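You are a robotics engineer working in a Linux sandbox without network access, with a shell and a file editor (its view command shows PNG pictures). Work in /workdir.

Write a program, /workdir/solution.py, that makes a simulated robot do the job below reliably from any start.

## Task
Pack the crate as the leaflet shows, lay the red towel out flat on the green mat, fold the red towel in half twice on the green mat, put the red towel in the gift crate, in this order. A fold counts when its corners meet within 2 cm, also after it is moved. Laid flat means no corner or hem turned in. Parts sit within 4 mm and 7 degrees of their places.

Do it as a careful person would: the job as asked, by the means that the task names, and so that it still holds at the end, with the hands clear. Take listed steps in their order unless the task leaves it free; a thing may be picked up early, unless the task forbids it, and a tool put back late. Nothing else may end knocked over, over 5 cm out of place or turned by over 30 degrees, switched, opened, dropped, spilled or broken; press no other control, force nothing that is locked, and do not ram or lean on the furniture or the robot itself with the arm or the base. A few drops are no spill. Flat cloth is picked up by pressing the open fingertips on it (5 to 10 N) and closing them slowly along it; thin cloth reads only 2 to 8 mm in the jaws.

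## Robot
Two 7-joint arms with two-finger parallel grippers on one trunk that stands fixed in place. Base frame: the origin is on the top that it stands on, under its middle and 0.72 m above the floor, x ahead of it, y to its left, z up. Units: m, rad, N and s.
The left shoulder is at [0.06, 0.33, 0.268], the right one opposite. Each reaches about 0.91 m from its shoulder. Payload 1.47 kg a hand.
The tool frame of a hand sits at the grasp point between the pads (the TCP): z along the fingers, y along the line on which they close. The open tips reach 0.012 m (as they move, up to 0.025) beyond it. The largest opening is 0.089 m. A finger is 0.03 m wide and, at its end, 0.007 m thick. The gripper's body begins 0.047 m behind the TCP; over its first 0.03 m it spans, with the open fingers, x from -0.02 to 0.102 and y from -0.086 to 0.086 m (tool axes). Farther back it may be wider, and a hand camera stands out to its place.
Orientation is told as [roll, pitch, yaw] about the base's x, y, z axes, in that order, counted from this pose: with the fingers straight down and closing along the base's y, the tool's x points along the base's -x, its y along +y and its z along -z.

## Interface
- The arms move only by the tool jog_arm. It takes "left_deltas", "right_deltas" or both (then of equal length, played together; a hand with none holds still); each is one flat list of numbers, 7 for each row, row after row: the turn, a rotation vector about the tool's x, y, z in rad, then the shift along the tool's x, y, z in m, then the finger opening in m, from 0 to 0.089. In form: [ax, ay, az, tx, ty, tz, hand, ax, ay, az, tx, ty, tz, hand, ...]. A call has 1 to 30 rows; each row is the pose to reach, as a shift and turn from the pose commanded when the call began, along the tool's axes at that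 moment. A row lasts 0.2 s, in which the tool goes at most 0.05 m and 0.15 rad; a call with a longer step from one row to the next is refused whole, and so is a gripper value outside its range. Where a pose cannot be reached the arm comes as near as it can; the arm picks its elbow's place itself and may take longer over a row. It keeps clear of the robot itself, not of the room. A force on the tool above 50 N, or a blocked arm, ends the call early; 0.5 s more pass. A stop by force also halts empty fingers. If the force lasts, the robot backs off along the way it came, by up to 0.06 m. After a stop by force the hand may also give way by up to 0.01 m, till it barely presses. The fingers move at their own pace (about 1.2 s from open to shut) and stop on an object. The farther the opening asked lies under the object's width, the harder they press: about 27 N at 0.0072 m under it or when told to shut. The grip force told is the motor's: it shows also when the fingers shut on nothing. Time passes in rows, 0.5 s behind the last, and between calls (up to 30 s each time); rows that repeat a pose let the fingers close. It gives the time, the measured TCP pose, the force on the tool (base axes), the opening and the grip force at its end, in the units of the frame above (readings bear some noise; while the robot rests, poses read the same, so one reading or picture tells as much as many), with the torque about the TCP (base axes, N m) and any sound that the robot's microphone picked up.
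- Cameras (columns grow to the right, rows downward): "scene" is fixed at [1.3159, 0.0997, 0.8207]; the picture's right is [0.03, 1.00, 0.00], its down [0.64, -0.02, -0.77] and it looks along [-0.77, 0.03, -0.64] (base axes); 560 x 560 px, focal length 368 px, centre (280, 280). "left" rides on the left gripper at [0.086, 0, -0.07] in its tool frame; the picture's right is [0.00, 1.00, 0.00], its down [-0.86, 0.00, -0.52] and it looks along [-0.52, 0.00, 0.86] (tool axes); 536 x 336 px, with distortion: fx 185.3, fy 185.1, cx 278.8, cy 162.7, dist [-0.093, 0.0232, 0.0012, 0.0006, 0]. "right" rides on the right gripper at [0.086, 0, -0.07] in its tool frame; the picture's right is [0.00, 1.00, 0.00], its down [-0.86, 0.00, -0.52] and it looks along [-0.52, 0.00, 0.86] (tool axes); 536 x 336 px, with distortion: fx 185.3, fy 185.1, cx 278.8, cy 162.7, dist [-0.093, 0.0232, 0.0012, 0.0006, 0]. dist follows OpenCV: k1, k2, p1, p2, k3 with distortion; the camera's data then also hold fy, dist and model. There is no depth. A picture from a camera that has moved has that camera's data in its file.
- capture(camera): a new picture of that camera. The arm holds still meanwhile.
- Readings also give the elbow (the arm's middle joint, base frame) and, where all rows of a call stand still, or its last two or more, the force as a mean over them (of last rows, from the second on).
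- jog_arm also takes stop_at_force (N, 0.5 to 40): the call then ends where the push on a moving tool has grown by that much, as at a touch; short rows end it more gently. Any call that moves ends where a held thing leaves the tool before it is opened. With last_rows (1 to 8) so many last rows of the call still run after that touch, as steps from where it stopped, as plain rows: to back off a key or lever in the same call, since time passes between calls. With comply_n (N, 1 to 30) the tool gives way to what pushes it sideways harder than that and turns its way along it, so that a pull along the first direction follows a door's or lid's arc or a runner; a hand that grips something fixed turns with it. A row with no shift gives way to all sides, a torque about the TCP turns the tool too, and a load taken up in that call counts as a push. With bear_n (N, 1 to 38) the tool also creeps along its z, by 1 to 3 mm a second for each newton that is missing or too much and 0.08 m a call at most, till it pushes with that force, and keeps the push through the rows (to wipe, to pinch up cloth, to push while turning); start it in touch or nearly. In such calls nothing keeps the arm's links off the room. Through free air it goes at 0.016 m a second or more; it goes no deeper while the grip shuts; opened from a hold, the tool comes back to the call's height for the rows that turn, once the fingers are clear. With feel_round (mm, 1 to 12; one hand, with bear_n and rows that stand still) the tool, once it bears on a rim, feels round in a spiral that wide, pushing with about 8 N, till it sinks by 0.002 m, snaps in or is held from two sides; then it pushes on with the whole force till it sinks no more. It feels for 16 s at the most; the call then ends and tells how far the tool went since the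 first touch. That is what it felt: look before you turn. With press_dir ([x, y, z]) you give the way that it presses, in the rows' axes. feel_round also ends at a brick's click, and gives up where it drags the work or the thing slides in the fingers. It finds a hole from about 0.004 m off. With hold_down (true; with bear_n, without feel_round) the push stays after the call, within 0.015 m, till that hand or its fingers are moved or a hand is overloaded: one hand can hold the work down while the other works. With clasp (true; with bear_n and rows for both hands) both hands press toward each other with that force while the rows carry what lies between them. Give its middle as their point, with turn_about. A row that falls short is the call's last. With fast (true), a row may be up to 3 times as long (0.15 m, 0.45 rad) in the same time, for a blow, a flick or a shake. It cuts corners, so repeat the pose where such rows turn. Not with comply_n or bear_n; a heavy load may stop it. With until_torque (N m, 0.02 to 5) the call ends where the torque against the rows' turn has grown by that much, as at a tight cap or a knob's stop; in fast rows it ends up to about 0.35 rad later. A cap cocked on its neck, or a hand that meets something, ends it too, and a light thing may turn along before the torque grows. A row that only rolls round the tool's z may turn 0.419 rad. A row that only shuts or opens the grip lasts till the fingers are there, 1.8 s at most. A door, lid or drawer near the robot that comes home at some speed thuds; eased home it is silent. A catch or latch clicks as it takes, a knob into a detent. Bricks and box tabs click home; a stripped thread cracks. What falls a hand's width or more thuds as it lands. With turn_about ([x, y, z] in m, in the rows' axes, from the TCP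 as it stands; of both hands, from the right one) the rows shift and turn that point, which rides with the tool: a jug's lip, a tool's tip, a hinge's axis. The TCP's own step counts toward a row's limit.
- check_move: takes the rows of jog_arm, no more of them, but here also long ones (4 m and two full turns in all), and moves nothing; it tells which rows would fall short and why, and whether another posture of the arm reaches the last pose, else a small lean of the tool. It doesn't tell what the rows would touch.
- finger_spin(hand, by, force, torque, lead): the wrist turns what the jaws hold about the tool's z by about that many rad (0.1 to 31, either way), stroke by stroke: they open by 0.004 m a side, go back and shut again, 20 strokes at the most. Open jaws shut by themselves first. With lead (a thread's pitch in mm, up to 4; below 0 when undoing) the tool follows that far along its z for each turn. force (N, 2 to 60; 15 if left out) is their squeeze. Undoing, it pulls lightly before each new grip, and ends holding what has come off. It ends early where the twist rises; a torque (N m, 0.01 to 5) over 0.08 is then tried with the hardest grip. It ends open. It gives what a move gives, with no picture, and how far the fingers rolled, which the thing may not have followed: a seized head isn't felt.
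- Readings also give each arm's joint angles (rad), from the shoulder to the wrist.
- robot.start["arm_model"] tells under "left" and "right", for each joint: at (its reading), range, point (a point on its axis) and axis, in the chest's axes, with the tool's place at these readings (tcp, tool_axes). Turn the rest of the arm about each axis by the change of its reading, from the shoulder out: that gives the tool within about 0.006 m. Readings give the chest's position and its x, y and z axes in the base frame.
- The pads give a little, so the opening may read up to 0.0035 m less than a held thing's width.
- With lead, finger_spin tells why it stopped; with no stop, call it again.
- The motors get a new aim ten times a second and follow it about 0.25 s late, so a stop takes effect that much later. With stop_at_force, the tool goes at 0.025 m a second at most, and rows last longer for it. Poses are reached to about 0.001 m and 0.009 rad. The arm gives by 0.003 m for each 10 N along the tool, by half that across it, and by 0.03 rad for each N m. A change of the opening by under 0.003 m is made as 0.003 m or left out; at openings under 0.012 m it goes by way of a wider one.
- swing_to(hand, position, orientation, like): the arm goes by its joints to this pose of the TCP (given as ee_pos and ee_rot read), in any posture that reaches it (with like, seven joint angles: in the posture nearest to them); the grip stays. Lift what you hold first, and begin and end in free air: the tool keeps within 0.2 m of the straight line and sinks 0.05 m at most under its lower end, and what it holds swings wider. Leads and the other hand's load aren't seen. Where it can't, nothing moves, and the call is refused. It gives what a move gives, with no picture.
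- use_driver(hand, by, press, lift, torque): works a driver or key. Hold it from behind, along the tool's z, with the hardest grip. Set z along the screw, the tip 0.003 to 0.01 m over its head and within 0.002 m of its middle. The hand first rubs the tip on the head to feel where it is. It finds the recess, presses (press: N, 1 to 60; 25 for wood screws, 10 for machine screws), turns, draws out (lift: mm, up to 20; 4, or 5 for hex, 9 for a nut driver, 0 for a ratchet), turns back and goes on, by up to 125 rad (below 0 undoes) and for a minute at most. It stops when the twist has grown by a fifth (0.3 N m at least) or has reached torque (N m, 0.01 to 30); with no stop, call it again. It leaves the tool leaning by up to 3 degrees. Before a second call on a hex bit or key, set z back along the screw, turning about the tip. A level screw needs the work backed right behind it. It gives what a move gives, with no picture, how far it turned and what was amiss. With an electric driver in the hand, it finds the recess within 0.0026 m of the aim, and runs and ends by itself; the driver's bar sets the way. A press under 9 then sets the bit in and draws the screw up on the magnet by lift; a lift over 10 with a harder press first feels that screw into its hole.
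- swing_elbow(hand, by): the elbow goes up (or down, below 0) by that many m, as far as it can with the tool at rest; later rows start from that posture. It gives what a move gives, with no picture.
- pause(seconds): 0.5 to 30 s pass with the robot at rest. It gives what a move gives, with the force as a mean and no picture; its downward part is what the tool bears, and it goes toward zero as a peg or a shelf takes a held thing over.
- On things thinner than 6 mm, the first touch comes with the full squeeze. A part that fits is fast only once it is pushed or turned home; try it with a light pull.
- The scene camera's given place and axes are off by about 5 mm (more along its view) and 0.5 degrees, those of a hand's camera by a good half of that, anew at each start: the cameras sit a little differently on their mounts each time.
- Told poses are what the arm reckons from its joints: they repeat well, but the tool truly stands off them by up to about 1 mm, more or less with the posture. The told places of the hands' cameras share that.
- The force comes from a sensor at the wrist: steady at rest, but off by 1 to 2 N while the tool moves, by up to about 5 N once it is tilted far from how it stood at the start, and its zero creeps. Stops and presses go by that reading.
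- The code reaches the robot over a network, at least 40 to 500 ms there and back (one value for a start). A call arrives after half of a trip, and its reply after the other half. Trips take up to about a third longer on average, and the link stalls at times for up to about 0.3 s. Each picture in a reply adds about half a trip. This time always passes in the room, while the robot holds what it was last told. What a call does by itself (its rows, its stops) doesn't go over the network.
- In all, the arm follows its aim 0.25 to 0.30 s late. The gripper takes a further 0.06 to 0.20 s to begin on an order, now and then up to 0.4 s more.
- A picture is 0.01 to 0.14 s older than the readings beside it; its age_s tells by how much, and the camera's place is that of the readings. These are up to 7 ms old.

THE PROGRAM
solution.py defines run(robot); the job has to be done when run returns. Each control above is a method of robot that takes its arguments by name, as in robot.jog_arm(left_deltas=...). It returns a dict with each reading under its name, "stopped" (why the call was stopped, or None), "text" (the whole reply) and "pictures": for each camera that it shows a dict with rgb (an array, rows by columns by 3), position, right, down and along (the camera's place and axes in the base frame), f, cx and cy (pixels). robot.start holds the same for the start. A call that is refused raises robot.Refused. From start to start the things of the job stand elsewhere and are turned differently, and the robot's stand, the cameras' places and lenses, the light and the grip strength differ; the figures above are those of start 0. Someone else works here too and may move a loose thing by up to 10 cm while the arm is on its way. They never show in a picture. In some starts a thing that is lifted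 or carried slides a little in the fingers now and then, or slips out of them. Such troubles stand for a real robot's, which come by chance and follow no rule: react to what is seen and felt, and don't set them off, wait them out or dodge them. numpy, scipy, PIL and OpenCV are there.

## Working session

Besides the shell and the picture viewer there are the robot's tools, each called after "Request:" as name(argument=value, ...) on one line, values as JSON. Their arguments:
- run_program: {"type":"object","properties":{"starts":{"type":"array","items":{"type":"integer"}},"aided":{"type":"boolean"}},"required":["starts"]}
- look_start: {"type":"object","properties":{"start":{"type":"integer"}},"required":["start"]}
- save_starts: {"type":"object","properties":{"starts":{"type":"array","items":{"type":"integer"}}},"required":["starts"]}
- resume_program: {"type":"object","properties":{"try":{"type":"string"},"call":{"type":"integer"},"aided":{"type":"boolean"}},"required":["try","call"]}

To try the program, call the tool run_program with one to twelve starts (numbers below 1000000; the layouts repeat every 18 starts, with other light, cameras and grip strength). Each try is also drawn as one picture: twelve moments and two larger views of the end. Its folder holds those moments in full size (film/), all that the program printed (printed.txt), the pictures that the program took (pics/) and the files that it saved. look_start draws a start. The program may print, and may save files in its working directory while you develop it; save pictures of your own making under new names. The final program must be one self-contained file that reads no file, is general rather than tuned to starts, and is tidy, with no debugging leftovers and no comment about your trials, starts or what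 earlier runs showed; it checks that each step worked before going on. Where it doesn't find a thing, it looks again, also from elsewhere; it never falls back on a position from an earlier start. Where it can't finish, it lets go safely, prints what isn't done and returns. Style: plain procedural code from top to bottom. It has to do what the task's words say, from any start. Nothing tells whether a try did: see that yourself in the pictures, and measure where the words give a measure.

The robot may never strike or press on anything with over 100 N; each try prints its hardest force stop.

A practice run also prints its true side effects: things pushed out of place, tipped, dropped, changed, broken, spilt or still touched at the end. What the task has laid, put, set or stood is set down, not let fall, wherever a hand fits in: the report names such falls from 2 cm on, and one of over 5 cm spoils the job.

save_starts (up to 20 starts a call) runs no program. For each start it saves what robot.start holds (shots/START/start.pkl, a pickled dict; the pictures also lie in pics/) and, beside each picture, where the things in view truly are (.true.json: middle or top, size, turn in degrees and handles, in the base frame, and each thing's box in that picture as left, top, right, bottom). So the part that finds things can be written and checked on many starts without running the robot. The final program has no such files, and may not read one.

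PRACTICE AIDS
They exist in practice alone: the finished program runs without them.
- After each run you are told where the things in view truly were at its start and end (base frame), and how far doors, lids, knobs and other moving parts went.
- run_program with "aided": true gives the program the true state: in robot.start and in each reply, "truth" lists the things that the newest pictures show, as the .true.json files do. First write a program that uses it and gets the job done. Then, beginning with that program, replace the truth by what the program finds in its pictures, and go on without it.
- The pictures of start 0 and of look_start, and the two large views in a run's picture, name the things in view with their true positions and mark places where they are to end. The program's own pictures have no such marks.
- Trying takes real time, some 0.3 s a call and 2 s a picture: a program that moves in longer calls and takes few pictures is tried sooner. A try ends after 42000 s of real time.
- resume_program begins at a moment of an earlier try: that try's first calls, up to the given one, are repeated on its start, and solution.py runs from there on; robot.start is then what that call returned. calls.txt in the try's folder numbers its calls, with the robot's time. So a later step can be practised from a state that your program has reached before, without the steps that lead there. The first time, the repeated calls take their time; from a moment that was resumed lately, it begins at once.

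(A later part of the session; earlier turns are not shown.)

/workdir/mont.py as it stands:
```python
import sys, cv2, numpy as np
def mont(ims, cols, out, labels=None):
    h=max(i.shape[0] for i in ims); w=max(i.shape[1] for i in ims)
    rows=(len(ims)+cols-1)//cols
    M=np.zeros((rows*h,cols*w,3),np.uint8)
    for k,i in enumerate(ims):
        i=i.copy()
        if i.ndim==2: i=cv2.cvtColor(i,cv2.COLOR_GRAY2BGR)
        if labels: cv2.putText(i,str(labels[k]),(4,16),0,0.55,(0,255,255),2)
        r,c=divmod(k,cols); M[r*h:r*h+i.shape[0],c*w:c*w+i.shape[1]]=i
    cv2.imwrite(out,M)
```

```bash
cd /workdir && ls -la . src dev runs && cat src/a_motion.py
```

```text
.:
total 48
drwxr-xr-x  9 agent agent 4096 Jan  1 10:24 .
drwxr-xr-x 22 root  root  4096 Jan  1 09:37 ..
drwxr-xr-x  3 agent agent 4096 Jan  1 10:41 dev
-rw-r--r--  1 agent agent  491 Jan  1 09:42 mont.py
drwxr-xr-x  2 agent agent 4096 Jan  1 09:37 pics
drwxr-xr-x 30 agent agent 4096 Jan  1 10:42 runs
drwxr-xr-x 19 agent agent 4096 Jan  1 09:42 shots
-rw-r--r--  1 agent agent  581 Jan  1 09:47 show.py
-rw-r--r--  1 agent agent 1257 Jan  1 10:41 solution.py
drwxr-xr-x  2 agent agent 4096 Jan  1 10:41 src
drwxr-xr-x  3 agent agent 4096 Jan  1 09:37 start0
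drwxr-xr-x  2 agent agent 4096 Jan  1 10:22 viz

dev:
total 60
drwxr-xr-x 3 agent agent 4096 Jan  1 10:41 .
drwxr-xr-x 9 agent agent 4096 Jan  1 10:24 ..
drwxr-xr-x 2 agent agent 4096 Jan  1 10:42 __pycache__
-rw-r--r-- 1 agent agent  472 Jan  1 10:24 crate_fit.npy
-rw-r--r-- 1 agent agent 6003 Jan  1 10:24 fit.py
-rw-r--r-- 1 agent agent 2625 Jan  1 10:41 h.py
-rw-r--r-- 1 agent agent 1779 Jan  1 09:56 kin.py
-rw-r--r-- 1 agent agent 1304 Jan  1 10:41 off.py
-rw-r--r-- 1 agent agent  857 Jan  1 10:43 state0.pkl
-rw-r--r-- 1 agent agent  742 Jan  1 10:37 t1.py
-rw-r--r-- 1 agent agent  394 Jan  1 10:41 t2.py
-rw-r--r-- 1 agent agent 1639 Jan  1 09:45 tools.py
-rw-r--r-- 1 agent agent 5423 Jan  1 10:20 x.py

runs:
total 120
drwxr-xr-x 30 agent agent 4096 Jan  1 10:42 .
drwxr-xr-x  9 agent agent 4096 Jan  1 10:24 ..
drwxr-xr-x  3 agent agent 4096 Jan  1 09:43 002_start7
drwxr-xr-x  4 agent agent 4096 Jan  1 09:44 003_start0
drwxr-xr-x  4 agent agent 4096 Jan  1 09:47 004_start0
drwxr-xr-x  4 agent agent 4096 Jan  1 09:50 005_start0
drwxr-xr-x  4 agent agent 4096 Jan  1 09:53 006_start0
drwxr-xr-x  4 agent agent 4096 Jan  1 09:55 007_start4
drwxr-xr-x  4 agent agent 4096 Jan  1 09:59 008_start0
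drwxr-xr-x  4 agent agent 4096 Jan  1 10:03 009_start0
drwxr-xr-x  4 agent agent 4096 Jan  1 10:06 010_start0
drwxr-xr-x  4 agent agent 4096 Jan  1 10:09 011_start0
drwxr-xr-x  4 agent agent 4096 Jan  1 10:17 012_start0
drwxr-xr-x  4 agent agent 4096 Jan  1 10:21 013_start0
drwxr-xr-x  4 agent agent 4096 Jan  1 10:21 013_start1
drwxr-xr-x  4 agent agent 4096 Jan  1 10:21 013_start2
drwxr-xr-x  4 agent agent 4096 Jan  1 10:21 013_start3
drwxr-xr-x  4 agent agent 4096 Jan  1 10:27 014_start0
drwxr-xr-x  4 agent agent 4096 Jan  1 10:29 015_start0
drwxr-xr-x  4 agent agent 4096 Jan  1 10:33 016_start1
drwxr-xr-x  4 agent agent 4096 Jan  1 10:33 016_start14
drwxr-xr-x  4 agent agent 4096 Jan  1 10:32 016_start29
drwxr-xr-x  4 agent agent 4096 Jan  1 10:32 016_start3
drwxr-xr-x  4 agent agent 4096 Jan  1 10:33 016_start7
drwxr-xr-x  4 agent agent 4096 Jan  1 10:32 016_start9
drwxr-xr-x  4 agent agent 4096 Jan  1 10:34 017_start14
drwxr-xr-x  4 agent agent 4096 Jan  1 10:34 017_start3
drwxr-xr-x  4 agent agent 4096 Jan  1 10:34 017_start7
drwxr-xr-x  4 agent agent 4096 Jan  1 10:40 018_start0
drwxr-xr-x  4 agent agent 4096 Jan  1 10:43 019_start0

src:
total 44
drwxr-xr-x 2 agent agent  4096 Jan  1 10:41 .
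drwxr-xr-x 9 agent agent  4096 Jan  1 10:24 ..
-rw-r--r-- 1 agent agent  7295 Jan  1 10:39 a_motion.py
-rw-r--r-- 1 agent agent 10004 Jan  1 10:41 b_vision.py
-rw-r--r-- 1 agent agent  6074 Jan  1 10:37 c_things.py
-rw-r--r-- 1 agent agent  4584 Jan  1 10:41 d_pack.py
"""Packs the gift crate, lays the towel flat, folds it twice and puts it into the crate."""
import cv2
import numpy as np
from scipy import ndimage
from scipy.optimize import least_squares
from scipy.spatial.transform import Rotation

UP = np.array([0.0, 0.0, 1.0])
DOWN_POSE = np.diag([-1.0, 1.0, -1.0])      # tool axes at roll = pitch = yaw = 0
CAMERA_AT = np.array([0.086, 0.0, -0.07])   # hand camera, in the tool frame
HANDS = ("left", "right")
OPEN = 0.089

state = {}      # the robot, its last readings, the openings asked and what was found so far


class Trouble(Exception):
    """A step could not be finished."""


# ---------------------------------------------------------------- geometry

def turn(vector):
    return cv2.Rodrigues(np.asarray(vector, float))[0]


def turn_between(a, b):
    """Rotation vector, in base axes, that takes the axes a to the axes b."""
    return Rotation.from_matrix(b @ a.T).as_rotvec()


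def along(angle):
    return np.array([np.cos(angle), np.sin(angle), 0.0])


def heading(vector):
    return np.arctan2(vector[1], vector[0])


def norm(vector):
    return float(np.linalg.norm(vector))


def unit(vector):
    return vector / max(norm(vector), 1e-9)


def wrap(angle, period=2 * np.pi):
    return (angle + period / 2) % period - period / 2


def at_height(point, z):
    return np.array([point[0], point[1], z])


def tool_axes(yaw, lean=(0, 0, 0)):
    """Fingers down at that yaw, then tipped toward the level vector lean by its length."""
    return turn(np.cross(lean, UP)) @ turn(yaw * UP) @ DOWN_POSE


def yaw_and_lean(axes):
    fingers = axes[:, 2]
    lean = unit(at_height(fingers, 0)) * np.arccos(np.clip(-fingers[2], -1, 1))
    return heading(-(turn(np.cross(UP, lean)) @ axes)[:, 0]), lean


# ---------------------------------------------------------------- moving the arms

def pose(hand):
    now = state["now"]
    axes = Rotation.from_euler("xyz", now[hand + "_ee_rot"]).as_matrix() @ DOWN_POSE
    return np.array(now[hand + "_ee_pos"]), axes


def aim(hand):
    return state["aim"].get(hand) or pose(hand)


def opening(hand):
    return state["now"][hand + "_gripper_width"]


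def force(hand):
    return np.array(state["now"][hand + "_force"])


def shoulder(hand):
    return state["shoulder"][hand]


def play(paths, **options):
    """Runs rows of (place, axes[, opening]) for one or both hands; tells whether it was stopped."""
    count = max(len(rows) for rows in paths.values())
    for first in range(0, count, 30):
        deltas = {}
        for hand, rows in paths.items():
            here, axes = aim(hand)
            flat = []
            for row in (rows + rows[-1:] * count)[first:min(first + 30, count)]:
                if len(row) > 2:
                    state["asked"][hand] = row[2]
                flat += [*(axes.T @ turn_between(axes, row[1])), *(axes.T @ (row[0] - here)),
                         state["asked"][hand]]
            deltas[hand + "_deltas"] = [float(value) for value in flat]
            state["aim"][hand] = row[:2]
        state["now"] = state["robot"].jog_arm(**deltas, **options)
        for hand in paths:
            follow_aim(hand, bool(state["now"]["stopped"] or "bear_n" in options))
        if state["now"]["stopped"] or "out of reach" in state["now"]["text"]:
            return True
    return False


def follow_aim(hand, lost):
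    """Keeps track of the commanded pose, which the readings only show in coarse steps."""
    (place, axes), (true_place, true_axes) = aim(hand), pose(hand)
    shift, twist = true_place - place, turn_between(axes, true_axes)
    share = 1.0 if lost or norm(shift) > 0.003 or norm(twist) > 0.02 else 0.25
    state["aim"][hand] = place + share * shift, turn(share * twist) @ axes


def line(start, end, step=0.04, count=None):
    shift, twist = end[0] - start[0], turn_between(start[1], end[1])
    count = count or int(max(norm(shift) / step, norm(twist) / 0.13)) + 1
    return [(start[0] + shift * k / count, turn(twist * k / count) @ start[1])
            for k in range(1, count + 1)]


def polar(hand, place, axes):
    """A pose about the shoulder. The yaw is counted so that the last joint never meets its stop."""
    out = place - shoulder(hand)
    bearing = heading(out)
    yaw, lean = yaw_and_lean(axes)
    return np.r_[norm(out[:2]), bearing, place[2], (yaw - bearing) % (2 * np.pi),
                 (turn(-bearing * UP) @ lean)[:2]]


def arc(hand, start, end, step=0.04):
    """Rows that lead round the arm's own base instead of past it."""
    a, b = polar(hand, *start), polar(hand, *end)
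    wrist = np.pi - state["wrist sense"][hand] * state["now"][hand + "_joint angles"][6]
    a[3] = wrist + wrap(a[3] - wrist)
    for count in range(1, 300):
        rows = []
        for k in range(count + 1):
            reach, bearing, z, yaw, lean_x, lean_y = a + (b - a) * k / count
            rows.append((at_height(shoulder(hand) + reach * along(bearing), z),
                         tool_axes(yaw + bearing, turn(bearing * UP) @ [lean_x, lean_y, 0])))
        if all(norm(q[0] - p[0]) < step and norm(turn_between(p[1], q[1])) < 0.13
               for p, q in zip(rows, rows[1:])):
            return rows[1:]


def move(hand, place, axes=None, width=None, step=0.04, **options):
    if width is not None:
        state["asked"][hand] = width
    start = aim(hand)
    return play({hand: line(start, (place, start[1] if axes is None else axes), step)}, **options)


def travel(hand, place, axes, height, width=None):
    """Up to a clear height, round the base, and down to the place."""
    if width is not None:
        state["asked"][hand] = width
    start = aim(hand)
    lifted = (at_height(start[0], max(height, start[0][2])), start[1])
    above = (at_height(place, max(height, place[2])), axes)
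    rows = line(start, lifted) if height > start[0][2] + 0.002 else []
    rows += arc(hand, lifted, above)
    rows += line(above, (place, axes)) if height > place[2] + 0.002 else []
    if play({hand: rows}):
        raise Trouble(f"the {hand} arm could not go where it was sent")
    raise_elbow(hand)


def set_fingers(hand, width):
    play({hand: [(*aim(hand), width)]})


def can_reach(hand, place, axes):
    start, lifted = aim(hand), (at_height(place, max(place[2], 0.15)), axes)
    rows = arc(hand, start, lifted)
    rows = rows[::-1][::len(rows) // 10 + 1][::-1] + [(place, axes)]
    deltas = [float(value) for row in rows for value in
              (*(start[1].T @ turn_between(start[1], row[1])), *(start[1].T @ (row[0] - start[0])),
               state["asked"][hand])]
    return "short" not in state["robot"].check_move(**{hand + "_deltas": deltas})["text"]


def wrist_turn(hand, place, yaw):
    """How far a yaw at that place turns the wrist from the middle of its range."""
    return abs(wrap(yaw - heading(place - shoulder(hand)) - np.pi))


def raise_elbow(hand):
    """Brings an elbow that has swung out sideways back over the line from shoulder to wrist."""
    place, axes = pose(hand)
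    sideways = np.cross(UP, unit(at_height(place - 0.25 * axes[:, 2] - shoulder(hand), 0)))
    if abs((np.array(state["now"][hand + "_elbow"]) - shoulder(hand)) @ sideways) > 0.06:
        state["now"] = state["robot"].swing_elbow(hand=hand, by=0.3)
        follow_aim(hand, True)
```

```bash
cd /workdir && cat src/b_vision.py src/c_things.py
```

```text
# ---------------------------------------------------------------- pictures

# Each colour: its range of hue in degrees, its least saturation, and weights on red, green and
# blue that make it stand out from the table.
COLOURS = {
    "wood": ((24, 44), 0.36, (1.0, 0.0, 0.0)),
    "green": ((105, 175), 0.12, (-1.0, 1.0, 0.0)),
    "blue": ((190, 240), 0.1, (-1.0, 0.0, 1.0)),
    "yellow": ((38, 62), 0.48, (0.0, 1.0, -1.2)),
    "pink": ((325, 360), 0.11, (1.0, -1.0, 0.0)),
    "purple": ((255, 310), 0.1, (0.0, -1.0, 1.0)),
    "white": ((0, 360), 0.0, (0.0, 0.0, 0.7)),
    "red": ((342, 376), 0.45, (1.0, -1.0, 0.0)),
}


def prepared(picture, hand):
    rgb = (np.asarray(picture["rgb"]) * state["gains"][hand]).astype(np.float32)
    hsv = cv2.cvtColor(cv2.GaussianBlur(rgb, (0, 0), 0.7) / 255, cv2.COLOR_RGB2HSV)
    fingers = (hsv[..., 2] < 0.27) & (hsv[..., 1] * hsv[..., 2] < 0.075)
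    fingers[:172] = False
    fingers[274:] = True
    fingers = cv2.morphologyEx(fingers.astype(np.uint8), cv2.MORPH_OPEN, np.ones((3, 3)))
    return {"hand": hand, "raw": picture, "rgb": rgb, "hsv": hsv,
            "free": cv2.dilate(fingers, np.ones((7, 7))) == 0,
            "told": (np.array(picture["position"]),
                     np.array([picture["right"], picture["down"], picture["along"]]).T),
            "focal": np.array([picture["f"], picture.get("fy", picture["f"])]),
            "centre": np.array([picture["cx"], picture["cy"]]), "dist": np.array(picture["dist"])}


def look(hand):
    return prepared(state["robot"].capture(camera=hand)["pictures"][hand], hand)


def viewpoint(eye, yaw, tilt):
    """The pose that puts the camera at eye, with the fingers tipped by tilt toward its side."""
    axes = tool_axes(yaw, -tilt * along(yaw))
    return eye - axes @ CAMERA_AT, axes


def camera(picture):
    """The camera's place and axes, corrected for how it really sits on its mount."""
    (place, axes), mount = picture["told"], state["mount"][picture["hand"]]
    return place + axes @ mount[:3], axes @ turn(mount[3:])


def project(picture, points):
    place, axes = camera(picture)
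    seen = (points - place) @ axes
    x, y = (seen[..., k] / np.maximum(seen[..., 2], 1e-3) for k in (0, 1))
    k1, k2, p1, p2, k3 = picture["dist"]
    r2 = x * x + y * y
    gain = 1 + r2 * (k1 + r2 * (k2 + r2 * k3))
    bent = np.stack([x * gain + 2 * p1 * x * y + p2 * (r2 + 2 * x * x),
                     y * gain + 2 * p2 * x * y + p1 * (r2 + 2 * y * y)], -1)
    return np.clip(picture["centre"] + picture["focal"] * bent, -5000, 5000)


def sample(image, pixels, border=cv2.BORDER_CONSTANT):
    flat = pixels.reshape(len(pixels), -1, 2).astype(np.float32)
    values = cv2.remap(image.astype(np.float32), flat, None, cv2.INTER_LINEAR, borderMode=border)
    return values.reshape(pixels.shape[:-1] + image.shape[2:])


def coloured(picture, colour):
    (low, high), least, _ = COLOURS[colour]
    hue, saturation, value = np.moveaxis(picture["hsv"], -1, 0)
    return ((hue - low) % 360 < high - low) & (saturation > least) & (value > 0.18)


def contrast(picture, colour):
    return picture["rgb"] @ np.array(COLOURS[colour][2], np.float32)


# ---------------------------------------------------------------- a rough search from above

CELL = 0.005


def grid(centre, reach, cell=CELL):
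    steps = np.arange(-reach, reach + cell / 2, cell)
    return np.stack([*np.meshgrid(centre[0] + steps, centre[1] + steps, indexing="ij"),
                     np.zeros((len(steps), len(steps)))], -1)


def votes(pictures, colour, heights, cells, ignore=None):
    """For each cell, the share of the views that show the colour at these heights above it."""
    hits, views = 0.0, 0.0
    for picture in pictures:
        free = picture["free"] & ~ignore(picture) if ignore else picture["free"]
        layers = np.dstack([coloured(picture, colour) & free, free])
        for z in heights:
            seen = sample(layers, project(picture, cells + z * UP))
            hits, views = hits + seen[..., 0], views + seen[..., 1]
    return hits / np.maximum(views, 1.3 * len(heights))


def search(layer, cells, size, yaws, count=1, margin=0.006):
    """The best (score, [x, y, yaw]) of a rectangle, or of a disc, that is full inside and empty around."""
    offsets = grid((0, 0), norm(size) / 2 + 0.035)
    scores = []
    for yaw in yaws:
        local = offsets @ turn(yaw * UP)
        beyond = (np.max(np.abs(local[..., :2]) - np.array(size) / 2, -1) if len(size) == 2
                  else np.linalg.norm(local, axis=-1) - size[0] / 2)
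        inside, around = beyond < 0.002, (beyond > margin) & (beyond < margin + 0.014)
        kernels = [inside / inside.sum() - side / side.sum()
                   for side in (around & (local[..., 1] > 0), around & (local[..., 1] < 0))]
        scores.append(np.min([cv2.filter2D(layer.astype(float), -1, kernel) for kernel in kernels], 0))
    best, which = np.max(scores, 0), np.argmax(scores, 0)
    found = []
    for _ in range(count):
        index = np.unravel_index(np.argmax(best), best.shape)
        found.append((best[index], np.r_[cells[index][:2], yaws[which[index]]]))
        best[np.linalg.norm(cells - cells[index], axis=-1) < 0.045] = -1
    return found


# ---------------------------------------------------------------- fitting outlines to pictures

def edge(start, end, face, other, spacing, least=1):
    """Samples (point, half length, face normal, face normal) of the edge between two faces."""
    start, end = np.array(start, float), np.array(end, float)
    count = max(least, round(norm(end - start) / spacing))
    step = (end - start) / count
    return [(start + (k + 0.5) * step, 0.35 * step, face, other) for k in range(count)]


def prism(corners, low, high, spacing):
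    """The edges of an upright convex solid; its corners go round counter-clockwise."""
    corners = [at_height(corner, 0) for corner in corners]
    edges, least = [], 4 if len(corners) == 4 else 1
    for before, a, b in zip(corners[-1:] + corners, corners, corners[1:] + corners):
        side, last_side = unit(np.cross(b - a, UP)), unit(np.cross(a - before, UP))
        edges += edge(a + high * UP, b + high * UP, UP, side, spacing, least)
        edges += edge(a + low * UP, b + low * UP, -UP, side, spacing, least)
        edges += edge(a + low * UP, a + high * UP, side, last_side, spacing)
    return np.array(edges)


def rectangle(length, width):
    return [np.array([x * length, y * width]) / 2 for x, y in ((1, 1), (-1, 1), (-1, -1), (1, -1))]


def level_frame(place):
    return at_height(place, 0), turn(place[2] * UP)


def find_edges(picture, outline, frame, colour, reach):
    """Which samples of the outline are in view and found, and where and across what they lie."""
    origin, axes = frame
    points, half, face, other = (outline[:, k] @ axes.T for k in range(4))
    points = points + origin
    sight = camera(picture)[0] - points
    on_outline = (((sight * face).sum(1) > 0) != ((sight * other).sum(1) > 0)) | (face == other).all(1)
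    pixels = project(picture, points)
    tangent = project(picture, points + half) - pixels
    normal = tangent[:, ::-1] * [-1, 1] / (np.linalg.norm(tangent, axis=1, keepdims=True) + 1e-9)
    outward = project(picture, points + 1e-4 * (face + other)) - pixels
    normal *= np.sign((normal * outward).sum(1, keepdims=True))
    across = np.arange(-reach - 1.5, reach + 1.6, 0.25)
    patch = (pixels[:, None, None] + across[:, None, None] * normal[:, None, None]
             + np.linspace(-1, 1, 5)[:, None] * tangent[:, None, None])
    profile = sample(contrast(picture, colour), patch, cv2.BORDER_REPLICATE).mean(2)
    fall = -4 * ndimage.gaussian_filter1d(profile, 2.5, axis=1, order=1)
    peak = np.argmax(fall[:, 6:-6], 1) + 6
    a, b, c = (fall[np.arange(len(peak)), peak + k] for k in (-1, 0, 1))
    offset = across[peak] + 0.125 * np.clip((a - c) / np.minimum(a - 2 * b + c, -1e-6), -2, 2)
    in_view = on_outline & (sample(picture["free"], pixels[:, None] + [[-3, -3], [3, 3]]).min(1) > 0.9)
    found = in_view & (b >= np.maximum(a, c)) & (b > 3.5)
    return in_view, found, pixels + offset[:, None] * normal, normal, np.minimum(b / 14, 1)


def fit(pictures, outline, colour, guess, reaches=(4, 2.5, 1.5), frame=level_frame, calibrate=False):
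    """Moves a guess till the outline lies on the pictures' edges; also gives the share that does.

    With calibrate, the seat of the camera on its mount is found along with it.
    """
    hand, count = pictures[0]["hand"], len(guess)
    values = np.r_[guess, state["mount"][hand] if calibrate else []]
    stiffness = np.r_[[150.0, 150.0, 15.0][:count], [100.0] * 3, [60.0] * 3][:len(values)]

    def misses(trial, edges, expected=None):
        if calibrate:
            state["mount"][hand] = trial[count:].copy()
        origin, axes = frame(trial[:count])
        gaps = [((project(picture, origin + outline[found, 0] @ axes.T) - pixels[found])
                 * normal[found]).sum(1) * (1 if expected is None else weight[found])
                for picture, (_, found, pixels, normal, weight) in zip(pictures, edges)]
        return np.concatenate(gaps if expected is None else gaps + [(trial - expected) * stiffness])

    for reach in reaches:
        edges = [find_edges(picture, outline, frame(values[:count]), colour, reach)
                 for picture in pictures]
        expected = np.r_[values[:count], np.zeros(6)][:len(values)]
        values = least_squares(misses, values, args=(edges, expected), loss="soft_l1",
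                               f_scale=0.15 * reach, x_scale=1e-3, max_nfev=12).x
        gaps = misses(values, edges)
    in_view = sum(seen[0].sum() for seen in edges)
    return values[:count], (np.abs(gaps) < 0.6 * reaches[-1]).sum() / max(in_view, 8)


def best_fit(pictures, outline, colour, guesses, reaches=(4, 2.5, 1.5)):
    return max((fit(pictures, outline, colour, guess, reaches) for guess in guesses),
               key=lambda result: result[1])
# ---------------------------------------------------------------- the things of the job

# The crate in its own frame: x across it, y from the back with the pocket to the front.
RIM, FLOOR, WALL = 0.0415, 0.005, 0.0056
HALF_WIDTH, HALF_DEPTH = 0.1178, 0.1347
GROOVE, RIB = 0.0054, 0.0058
SIDE_GROOVES_Y, BACK_GROOVES_X = -0.0559, 0.039
POCKET_HALF_WIDTH, POCKET_Y = 0.0288, -0.1431

MAT_SIZE, MAT_TOP, MAT_GREEN = (0.456, 0.346), 0.003, np.array([0.68, 1.0, 0.79])
RACK_TOP, BOARD_THICKNESS, TIN_WIDTH = 0.006, 0.004, 0.053

# Boards: colour, length and height. Tins: colour and height.
BOARDS = {"long divider": ("blue", 0.234, 0.05), "first short divider": ("yellow", 0.088, 0.05),
          "second short divider": ("yellow", 0.088, 0.05), "greeting board": ("white", 0.056, 0.085)}
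TINS = {"tea tin": ("green", 0.070), "candle tin": ("pink", 0.062), "cocoa tin": ("purple", 0.066)}

# Where the leaflet puts them: x, y and yaw in the crate's frame. A short divider's notch is ahead.
CELLS_X, CELLS_Y = 0.0794, -0.0963
PLACES = {"long divider": (0.0, SIDE_GROOVES_Y, 0.0),
          "first short divider": (-BACK_GROOVES_X, -0.0899, np.pi / 2),
          "second short divider": (BACK_GROOVES_X, -0.0899, np.pi / 2),
          "tea tin": (CELLS_X, CELLS_Y, 0.0), "candle tin": (0.0, CELLS_Y, 0.0),
          "cocoa tin": (-CELLS_X, CELLS_Y, 0.0), "greeting board": (0.0, POCKET_Y, 0.0)}


def crate_outline():
    """The edges of the light top of the crate's walls, ribs and pocket."""
    edges = []

    def add(start, end, outward, spacing=0.018):
        outward = at_height(outward, 0)
        edges.extend(edge(at_height(start, RIM), at_height(end, RIM), outward, outward, spacing))

    x, y, groove_y = HALF_WIDTH, HALF_DEPTH, SIDE_GROOVES_Y
    for side in (-1, 1):
        add((side * x, 0.005 - y), (side * x, groove_y - 0.012), (-side, 0))
        add((side * x, groove_y + 0.012), (side * x, y - 0.005), (-side, 0))
        add((side * (x + WALL), -y), (side * (x + WALL), y), (side, 0))
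        add((side * (x - 0.005), -y), (side * (BACK_GROOVES_X + 0.012), -y), (0, 1))
        add((side * x, -y - WALL), (side * (POCKET_HALF_WIDTH + 0.008), -y - WALL), (0, -1))
        add((side * POCKET_HALF_WIDTH, -y - WALL), (side * POCKET_HALF_WIDTH, -y - 2 * WALL), (-side, 0))
        add((-POCKET_HALF_WIDTH, POCKET_Y + side * WALL / 2), (POCKET_HALF_WIDTH, POCKET_Y + side * WALL / 2),
            (0, -side), 0.01)
        for rib in (-1, 1):
            for off, facing in ((rib * GROOVE / 2, -rib), (rib * (GROOVE / 2 + RIB), rib)):
                add((side * x, groove_y + off), (side * (x - RIB), groove_y + off), (0, facing))
                add((side * BACK_GROOVES_X + off, -y), (side * BACK_GROOVES_X + off, RIB - y), (facing, 0))
    add((0.012 - BACK_GROOVES_X, -y), (BACK_GROOVES_X - 0.012, -y), (0, 1))
    add((0.005 - x, y), (x - 0.005, y), (0, -1))
    add((-x, y + WALL), (x, y + WALL), (0, 1))
    return np.array(edges)


def board_outline(name, foot):
    _, length, height = BOARDS[name]
    return prism(rectangle(length, BOARD_THICKNESS), foot, foot + height, 0.008)


def tin_outline(name, foot):
    corners = [TIN_WIDTH / 2 * along(angle) for angle in np.radians(np.arange(0, 360, 10))]
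    return prism(corners, foot, foot + TINS[name][1], 0.012)


def mat_outline():
    return prism(rectangle(*MAT_SIZE), 0.0, MAT_TOP, 0.02)


def shifted(place, x, y, yaw=0.0):
    """A place (x, y, yaw) that is given in the frame of another."""
    return np.r_[(at_height(place, 0) + turn(place[2] * UP) @ [x, y, 0])[:2], place[2] + yaw]


def mat_pixels(picture):
    corners = [at_height(shifted(state["mat"], *corner), MAT_TOP) for corner in rectangle(*MAT_SIZE)]
    rim = [a + share * (b - a) for a, b in zip(corners, corners[1:] + corners) for share in np.arange(0, 1, 0.05)]
    mask = np.zeros(picture["free"].shape, np.uint8)
    cv2.fillPoly(mask, [project(picture, np.array(rim)).astype(np.int32)], 1)
    return cv2.dilate(mask, np.ones((7, 7))) > 0


# ---------------------------------------------------------------- finding them

WORK_AREA = ((0.35, 0.05), 0.85)
HALF_TURN = np.radians(np.arange(0, 180, 3))


def spot_mat(pictures):
    cells = grid(*WORK_AREA)
    layer = votes(pictures, "green", [MAT_TOP], cells) + votes(pictures, "red", [MAT_TOP], cells)
    score, guess = search(layer, cells, MAT_SIZE, HALF_TURN)[0]
    return fit(pictures, mat_outline(), "green", guess, (6, 4, 3))[0] if score > 0.5 else None


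def balance_colours(pictures):
    """Takes each camera's colour cast out of its pictures, with the mat's green as the measure."""
    for hand in HANDS:
        greens = [picture["rgb"][mat_pixels(picture) & coloured(picture, "green")]
                  for picture in pictures if picture["hand"] == hand]
        if sum(map(len, greens)) > 2000:
            green = np.median(np.concatenate(greens), 0)
            state["gains"][hand] = state["gains"][hand] * MAT_GREEN * green[1] / green
    return [prepared(picture["raw"], picture["hand"]) for picture in pictures]


def spot_crate(pictures, area=WORK_AREA):
    cells = grid(*area)
    size = (2 * (HALF_WIDTH + WALL), 2 * (HALF_DEPTH + WALL))
    score, guess = search(votes(pictures, "wood", [RIM], cells), cells, size, HALF_TURN)[0]
    state["score"] = score
    return guess if score > 0.3 else None


def spot_tin(pictures, name, area=WORK_AREA):
    colour, height = TINS[name]
    cells = grid(*area)
    layer = votes(pictures, colour, [height], cells, mat_pixels if colour == "green" else None)
    score, guess = search(layer, cells, (TIN_WIDTH,), [0.0])[0]
    state["score"] = score
    return guess if score > 0.35 else None


def spot_boards(pictures, name, area=WORK_AREA, yaws=HALF_TURN, count=1):
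    colour, length, height = BOARDS[name]
    cells = grid(*area)
    layer = votes(pictures, colour, RACK_TOP + height * np.array([0.4, 0.6, 0.8]), cells)
    found = search(layer, cells, (length, 0.01), yaws, count, margin=0.01)
    state["score"] = [f[0] for f in found]
    return [guess for score, guess in found if score > 0.2]
```

```bash
cd /workdir && cat src/d_pack.py dev/h.py solution.py dev/off.py show.py
```

```text
# ---------------------------------------------------------------- looking round

LOOK_HEIGHT, CARRY_HEIGHT = 0.34, 0.19


def look_round(bearings):
    pictures = []
    for hand, angles in bearings.items():
        for bearing in np.radians(angles):
            place = at_height(shoulder(hand) + 0.4 * along(bearing), LOOK_HEIGHT)
            travel(hand, place, tool_axes(bearing + np.pi, 0.6 * along(bearing)), LOOK_HEIGHT, OPEN)
            pictures.append(look(hand))
    return pictures


def park(hand):
    bearing = np.radians(15 if hand == "left" else -15)
    travel(hand, at_height(shoulder(hand) + 0.33 * along(bearing), LOOK_HEIGHT),
           tool_axes(bearing + np.pi), LOOK_HEIGHT)


def views_round(hand, place, z, height):
    """Pictures of a place from its four sides, as far as the arm reaches them."""
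    yaws = sorted(place[2] + np.pi / 2 * np.arange(4),
                  key=lambda yaw: (yaw - heading(at_height(place, 0) - shoulder(hand))) % (2 * np.pi))
    pictures = []
    for yaw, eye_z in zip(yaws, z + np.array([0.0, 0.03, -0.02, 0.01])):
        view = viewpoint(at_height(place, eye_z), yaw, 0.35)
        if wrist_turn(hand, view[0], yaw) < 2.7 and can_reach(hand, *view):
            travel(hand, *view, height, OPEN)
            pictures.append(look(hand))
    return pictures


def measure_crate(hand, guess):
    """Finds which way round the crate stands and, on its edges, how the hand's camera sits."""
    pictures = views_round(hand, guess, 0.25, 0.15)
    outline = crate_outline()
    guesses = [shifted(guess, 0, y, yaw) for yaw in (0, np.pi) for y in (-0.012, 0, 0.012)]
    place = best_fit(pictures[:1], outline, "wood", guesses, (9, 5, 3, 2))[0]
    place = fit(pictures, outline, "wood", place, (8, 6, 4), calibrate=True)[0]
    place = best_fit(pictures, outline, "wood", [place, shifted(place, 0, 0, np.pi)], (2, 1.5))[0]
    place, share = fit(pictures, outline, "wood", place, (3, 2, 1.5), calibrate=True)
    note("crate", place, share, state["mount"][hand] * 1e3, len(pictures))
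    if share < 0.6:
        raise Trouble("the crate was not found")
    state["crate"] = place


# ---------------------------------------------------------------- boards

GRIP_DEPTH = 0.002      # of the grasp point under a board's top edge


def grip_offset(name):
    """How far from a board's middle it is taken, so that its near end stays in the camera's view."""
    return max(0.0, BOARDS[name][1] / 2 - 0.092)


def refine_board(pictures, name, guess):
    guesses = [shifted(guess, x, 0) for x in (0, -0.01, 0.01)]
    place, share = best_fit(pictures, board_outline(name, RACK_TOP), BOARDS[name][0], guesses, (7, 4, 2.5, 1.5))
    note(name, place, share)
    return place


def measure_boards(hand, guess):
    """Looks at the rack from close by. Each place's yaw points to the short dividers' notches."""
    pictures = views_round(hand, guess, 0.26, CARRY_HEIGHT)
    area = (guess, 0.25)
    long = refine_board(pictures, "long divider", spot_boards(pictures, "long divider", area)[0])
    shorts = [refine_board(pictures, "first short divider", place)
              for place in spot_boards(pictures, "first short divider", area, [long[2]], 2)]
    for place in shorts:
        notch = [np.array([[at_height(shifted(place, x, 0), z) for z in (0.012, 0.018, 0.024)]])
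                 for x in (0.034, -0.034)]
        ahead, behind = (sum(sample(contrast(picture, "yellow"), project(picture, points)).sum()
                             for picture in pictures) for points in notch)
        note("notch", ahead, behind)
        place[2] += np.pi * (ahead > behind)
    middle = np.r_[np.mean(shorts, 0)[:2], shorts[0][2]]
    greeting = refine_board(pictures, "greeting board", shifted(middle, 0.11, 0, np.pi / 2))
    state["places"].update(zip(BOARDS, (long, *shorts, greeting)))


def take_board(hand, name, yaw):
    colour, _, height = BOARDS[name]
    top, place = RACK_TOP + height, state["places"][name]
    travel(hand, at_height(place, top + 0.045) - grip_offset(name) * along(yaw), tool_axes(yaw),
           CARRY_HEIGHT, 0.025)
    place, share = fit([look(hand)], board_outline(name, RACK_TOP), colour, place, (4, 2.5, 1.5))
    note(name, place, share)
    yaw += wrap(place[2] - yaw, np.pi)
    move(hand, at_height(place, top - GRIP_DEPTH) - grip_offset(name) * along(yaw), tool_axes(yaw))
    set_fingers(hand, 0.0)


def held_frame(hand):
    place, axes = pose(hand)

    def frame(hold):
        return place + axes @ [hold[0], hold[1], -GRIP_DEPTH], axes @ DOWN_POSE @ turn(hold[2] * UP)
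    return frame
"dev harness: builds the solution from src/ and logs each call"
import glob,time,numpy as np,pickle
np.set_printoptions(precision=4,suppress=True,linewidth=170)
LOG=[]
class Spy:
    def __init__(s,robot): s.r=robot; s.Refused=robot.Refused; s.start=robot.start; s.truth=robot.start.get('truth'); s.f=open('log.txt','a'); s.n=0
    def __getattr__(s,name):
        def call(**kw):
            t=time.time(); s.n+=1
            try: r=getattr(s.r,name)(**kw)
            except s.r.Refused as e:
                print(s.n,name,'REFUSED',e,file=s.f,flush=True); raise
            if 'truth' in r: s.truth=r['truth']
            if name=='capture': print(s.n,name,kw,file=s.f,flush=True); return r
            if name=='check_move': print(s.n,name,r['text'],file=s.f,flush=True); return r
            extra=[l for l in r['text'].split('\n') if not l.startswith(('time_s','left_','right_','chest','left joints','right joints'))]
            hs=[h for h in('left','right') if h+'_deltas' in kw or kw.get('hand')==h] or ['left','right']
            o={k:v for k,v in kw.items() if 'deltas' not in k and k not in('like','position','orientation','hand')}
            for h in hs:
                print(f"{s.n} {name[:5]} t={r['time_s']} ({time.time()-t:.0f}) {h[0]} n={len(kw.get(h+'_deltas',[]))//7} p={r[h+'_ee_pos']} r={r[h+'_ee_rot']} F={r[h+'_force']} T={r[h+'_ft_torque']} w={r[h+'_gripper_width']} g={r[h+'_grip_force']} q={np.round(r[h+'_joint angles'],2).tolist()}",o or '',extra or '',file=s.f,flush=True)
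            return r
        return call
    def note(s,*a): print('#',*a,file=s.f,flush=True)
def source(): return '\n\n'.join(open(f).read() for f in sorted(glob.glob('/workdir/src/*.py')))
exec(compile(source(),'src','exec'),globals())
def init(robot):
    spy=Spy(robot); st=robot.start
    state.update(robot=spy,now=st,aim={},places={},mount={h:np.zeros(6) for h in HANDS},gains={h:np.ones(3) for h in HANDS},asked={h:(min(OPEN,st[h+'_gripper_width']) if st[h+'_grip_force']<3 else 0.0) for h in HANDS},
        shoulder={'left':np.array([.06,.33,.268]),'right':np.array([.06,-.33,.268])})
    mod=pickle.load(open('/workdir/shots/0/start.pkl','rb'))['arm_model']
    state['wrist sense']={h:np.sign(np.dot(mod[h]['axis'][6],mod[h]['tool_axes'][2])) for h in HANDS}
    return spy
def note(*a): state['robot'].note(*a)
def thing(name): return [t for t in state['robot'].truth if t['name']==name]
s_=np.sqrt(.5); U=np.array([-s_,s_,0]); V=np.array([s_,s_,0]); MAT=np.array([0.29,0.368,0.003])
def M(u,v,z=0.): return MAT+u*U+v*V+z*UP
def toM(p): d=np.array(p)-MAT; return np.array([d@U,d@V,d[2]])
rad=np.radians
import sys; sys.path.insert(0,'/workdir')
from dev.h import *
def run(robot):
    r=init(robot); h='left'
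    P=[prepared(robot.start['pictures'][k],k) for k in HANDS]+look_round({'right':[20]}); park('right')
    P+=look_round({'left':[-30,15,60,105]})
    state['mat']=spot_mat(P); P=balance_colours(P)
    measure_crate(h,spot_crate(P))
    name='long divider'; g=spot_boards(P,name)[0]; sh=spot_boards(P,'first short divider',(g,0.2),[g[2]],2)
    measure_boards(h,np.r_[(g[:2]+np.mean(sh,0)[:2])/2,g[2]])
    take_board(h,name,rad(-135))
    out=board_outline(name,-0.05); off=grip_offset(name)
    def inhand(pic):
        v,s=fit([pic],out,'blue',np.array([-off,0,0]),(6,3,1.5),frame=held_frame(h)); note('hold',v*1e3,s); return v
    inhand(look(h))
    yaw=rad(-45); R=tool_axes(yaw)
    def target(z): 
        t=shifted(state['crate'],*PLACES[name]); y=yaw+wrap(t[2]-yaw,np.pi)
        return at_height(t,z+0.05-GRIP_DEPTH)-off*along(y),y
    p,y=target(RIM+0.004); travel(h,p,tool_axes(y),CARRY_HEIGHT)
    pic=look(h); inhand(pic); c,s=fit([pic],crate_outline(),'wood',state['crate'],(3,2,1.5)); note('crate',c,s)
    pickle.dump({k:state[k] for k in('crate','mount','gains','mat','places')},open('/workdir/dev/state0.pkl','wb'))
    move(h,p)
import sys; sys.path.insert(0,'/workdir')
from dev.h import *
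import json,os
from mont import mont
state.update(mount={h:np.zeros(6) for h in HANDS},gains={h:np.ones(3) for h in HANDS})
def load(f):
    d=json.load(open(f[:-4]+'.json')); d['rgb']=cv2.imread(f)[:,:,::-1]
    p=prepared(d,'left' if 'left' in f else 'right'); p['file']=f; return p
def loadrun(run): return [load(f) for f in sorted(glob.glob(f'/workdir/runs/{run}/pics/*.png')) if 'scene' not in f]
def truth(s):
    T={}
    for f in glob.glob(f'/workdir/shots/{s%18}/pics/*.true.json'):
        for t in json.load(open(f))['things']:
            p=np.array(t.get('centre',t.get('top'))); L=T.setdefault(t['name'],[])
            if not any(np.allclose(p,q) for q in L): L.append(p)
    return T
def overlay(pic,items,sc=2):
    im=cv2.resize(pic['rgb'][:,:,::-1].clip(0,255).astype(np.uint8),None,fx=sc,fy=sc,interpolation=cv2.INTER_CUBIC)
    for outline,frame,colour in items:
        v,f,q,n,w=find_edges(pic,outline,frame,colour,1.5); uv=project(pic,frame[0]+outline[:,0]@frame[1].T)
        for a,b,o in zip(uv[v],q[v],f[v]):
            cv2.circle(im,tuple(np.round((a+.5)*sc-.5).astype(int).tolist()),1,(255,0,0),-1)
            if o: cv2.circle(im,tuple(np.round((b+.5)*sc-.5).astype(int).tolist()),1,(0,0,255),-1)
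    return im
import sys,glob,cv2,os
from mont import mont
# show.py run cam scale cols [first last]
run,cam=sys.argv[1],sys.argv[2]; sc=float(sys.argv[3]); cols=int(sys.argv[4])
d=glob.glob(f'runs/{run}*')[0]
f=sorted(x for x in glob.glob(d+'/pics/*.png') if any(c in os.path.basename(x) for c in cam.split(',')))
if len(sys.argv)>5: f=f[int(sys.argv[5]):(int(sys.argv[6]) if len(sys.argv)>6 else None)]
mont([cv2.resize(cv2.imread(x),None,fx=sc,fy=sc,interpolation=cv2.INTER_CUBIC if sc>1 else cv2.INTER_AREA) for x in f],cols,'viz/a.png',[os.path.basename(x)[:-4] for x in f]); print(len(f))
```

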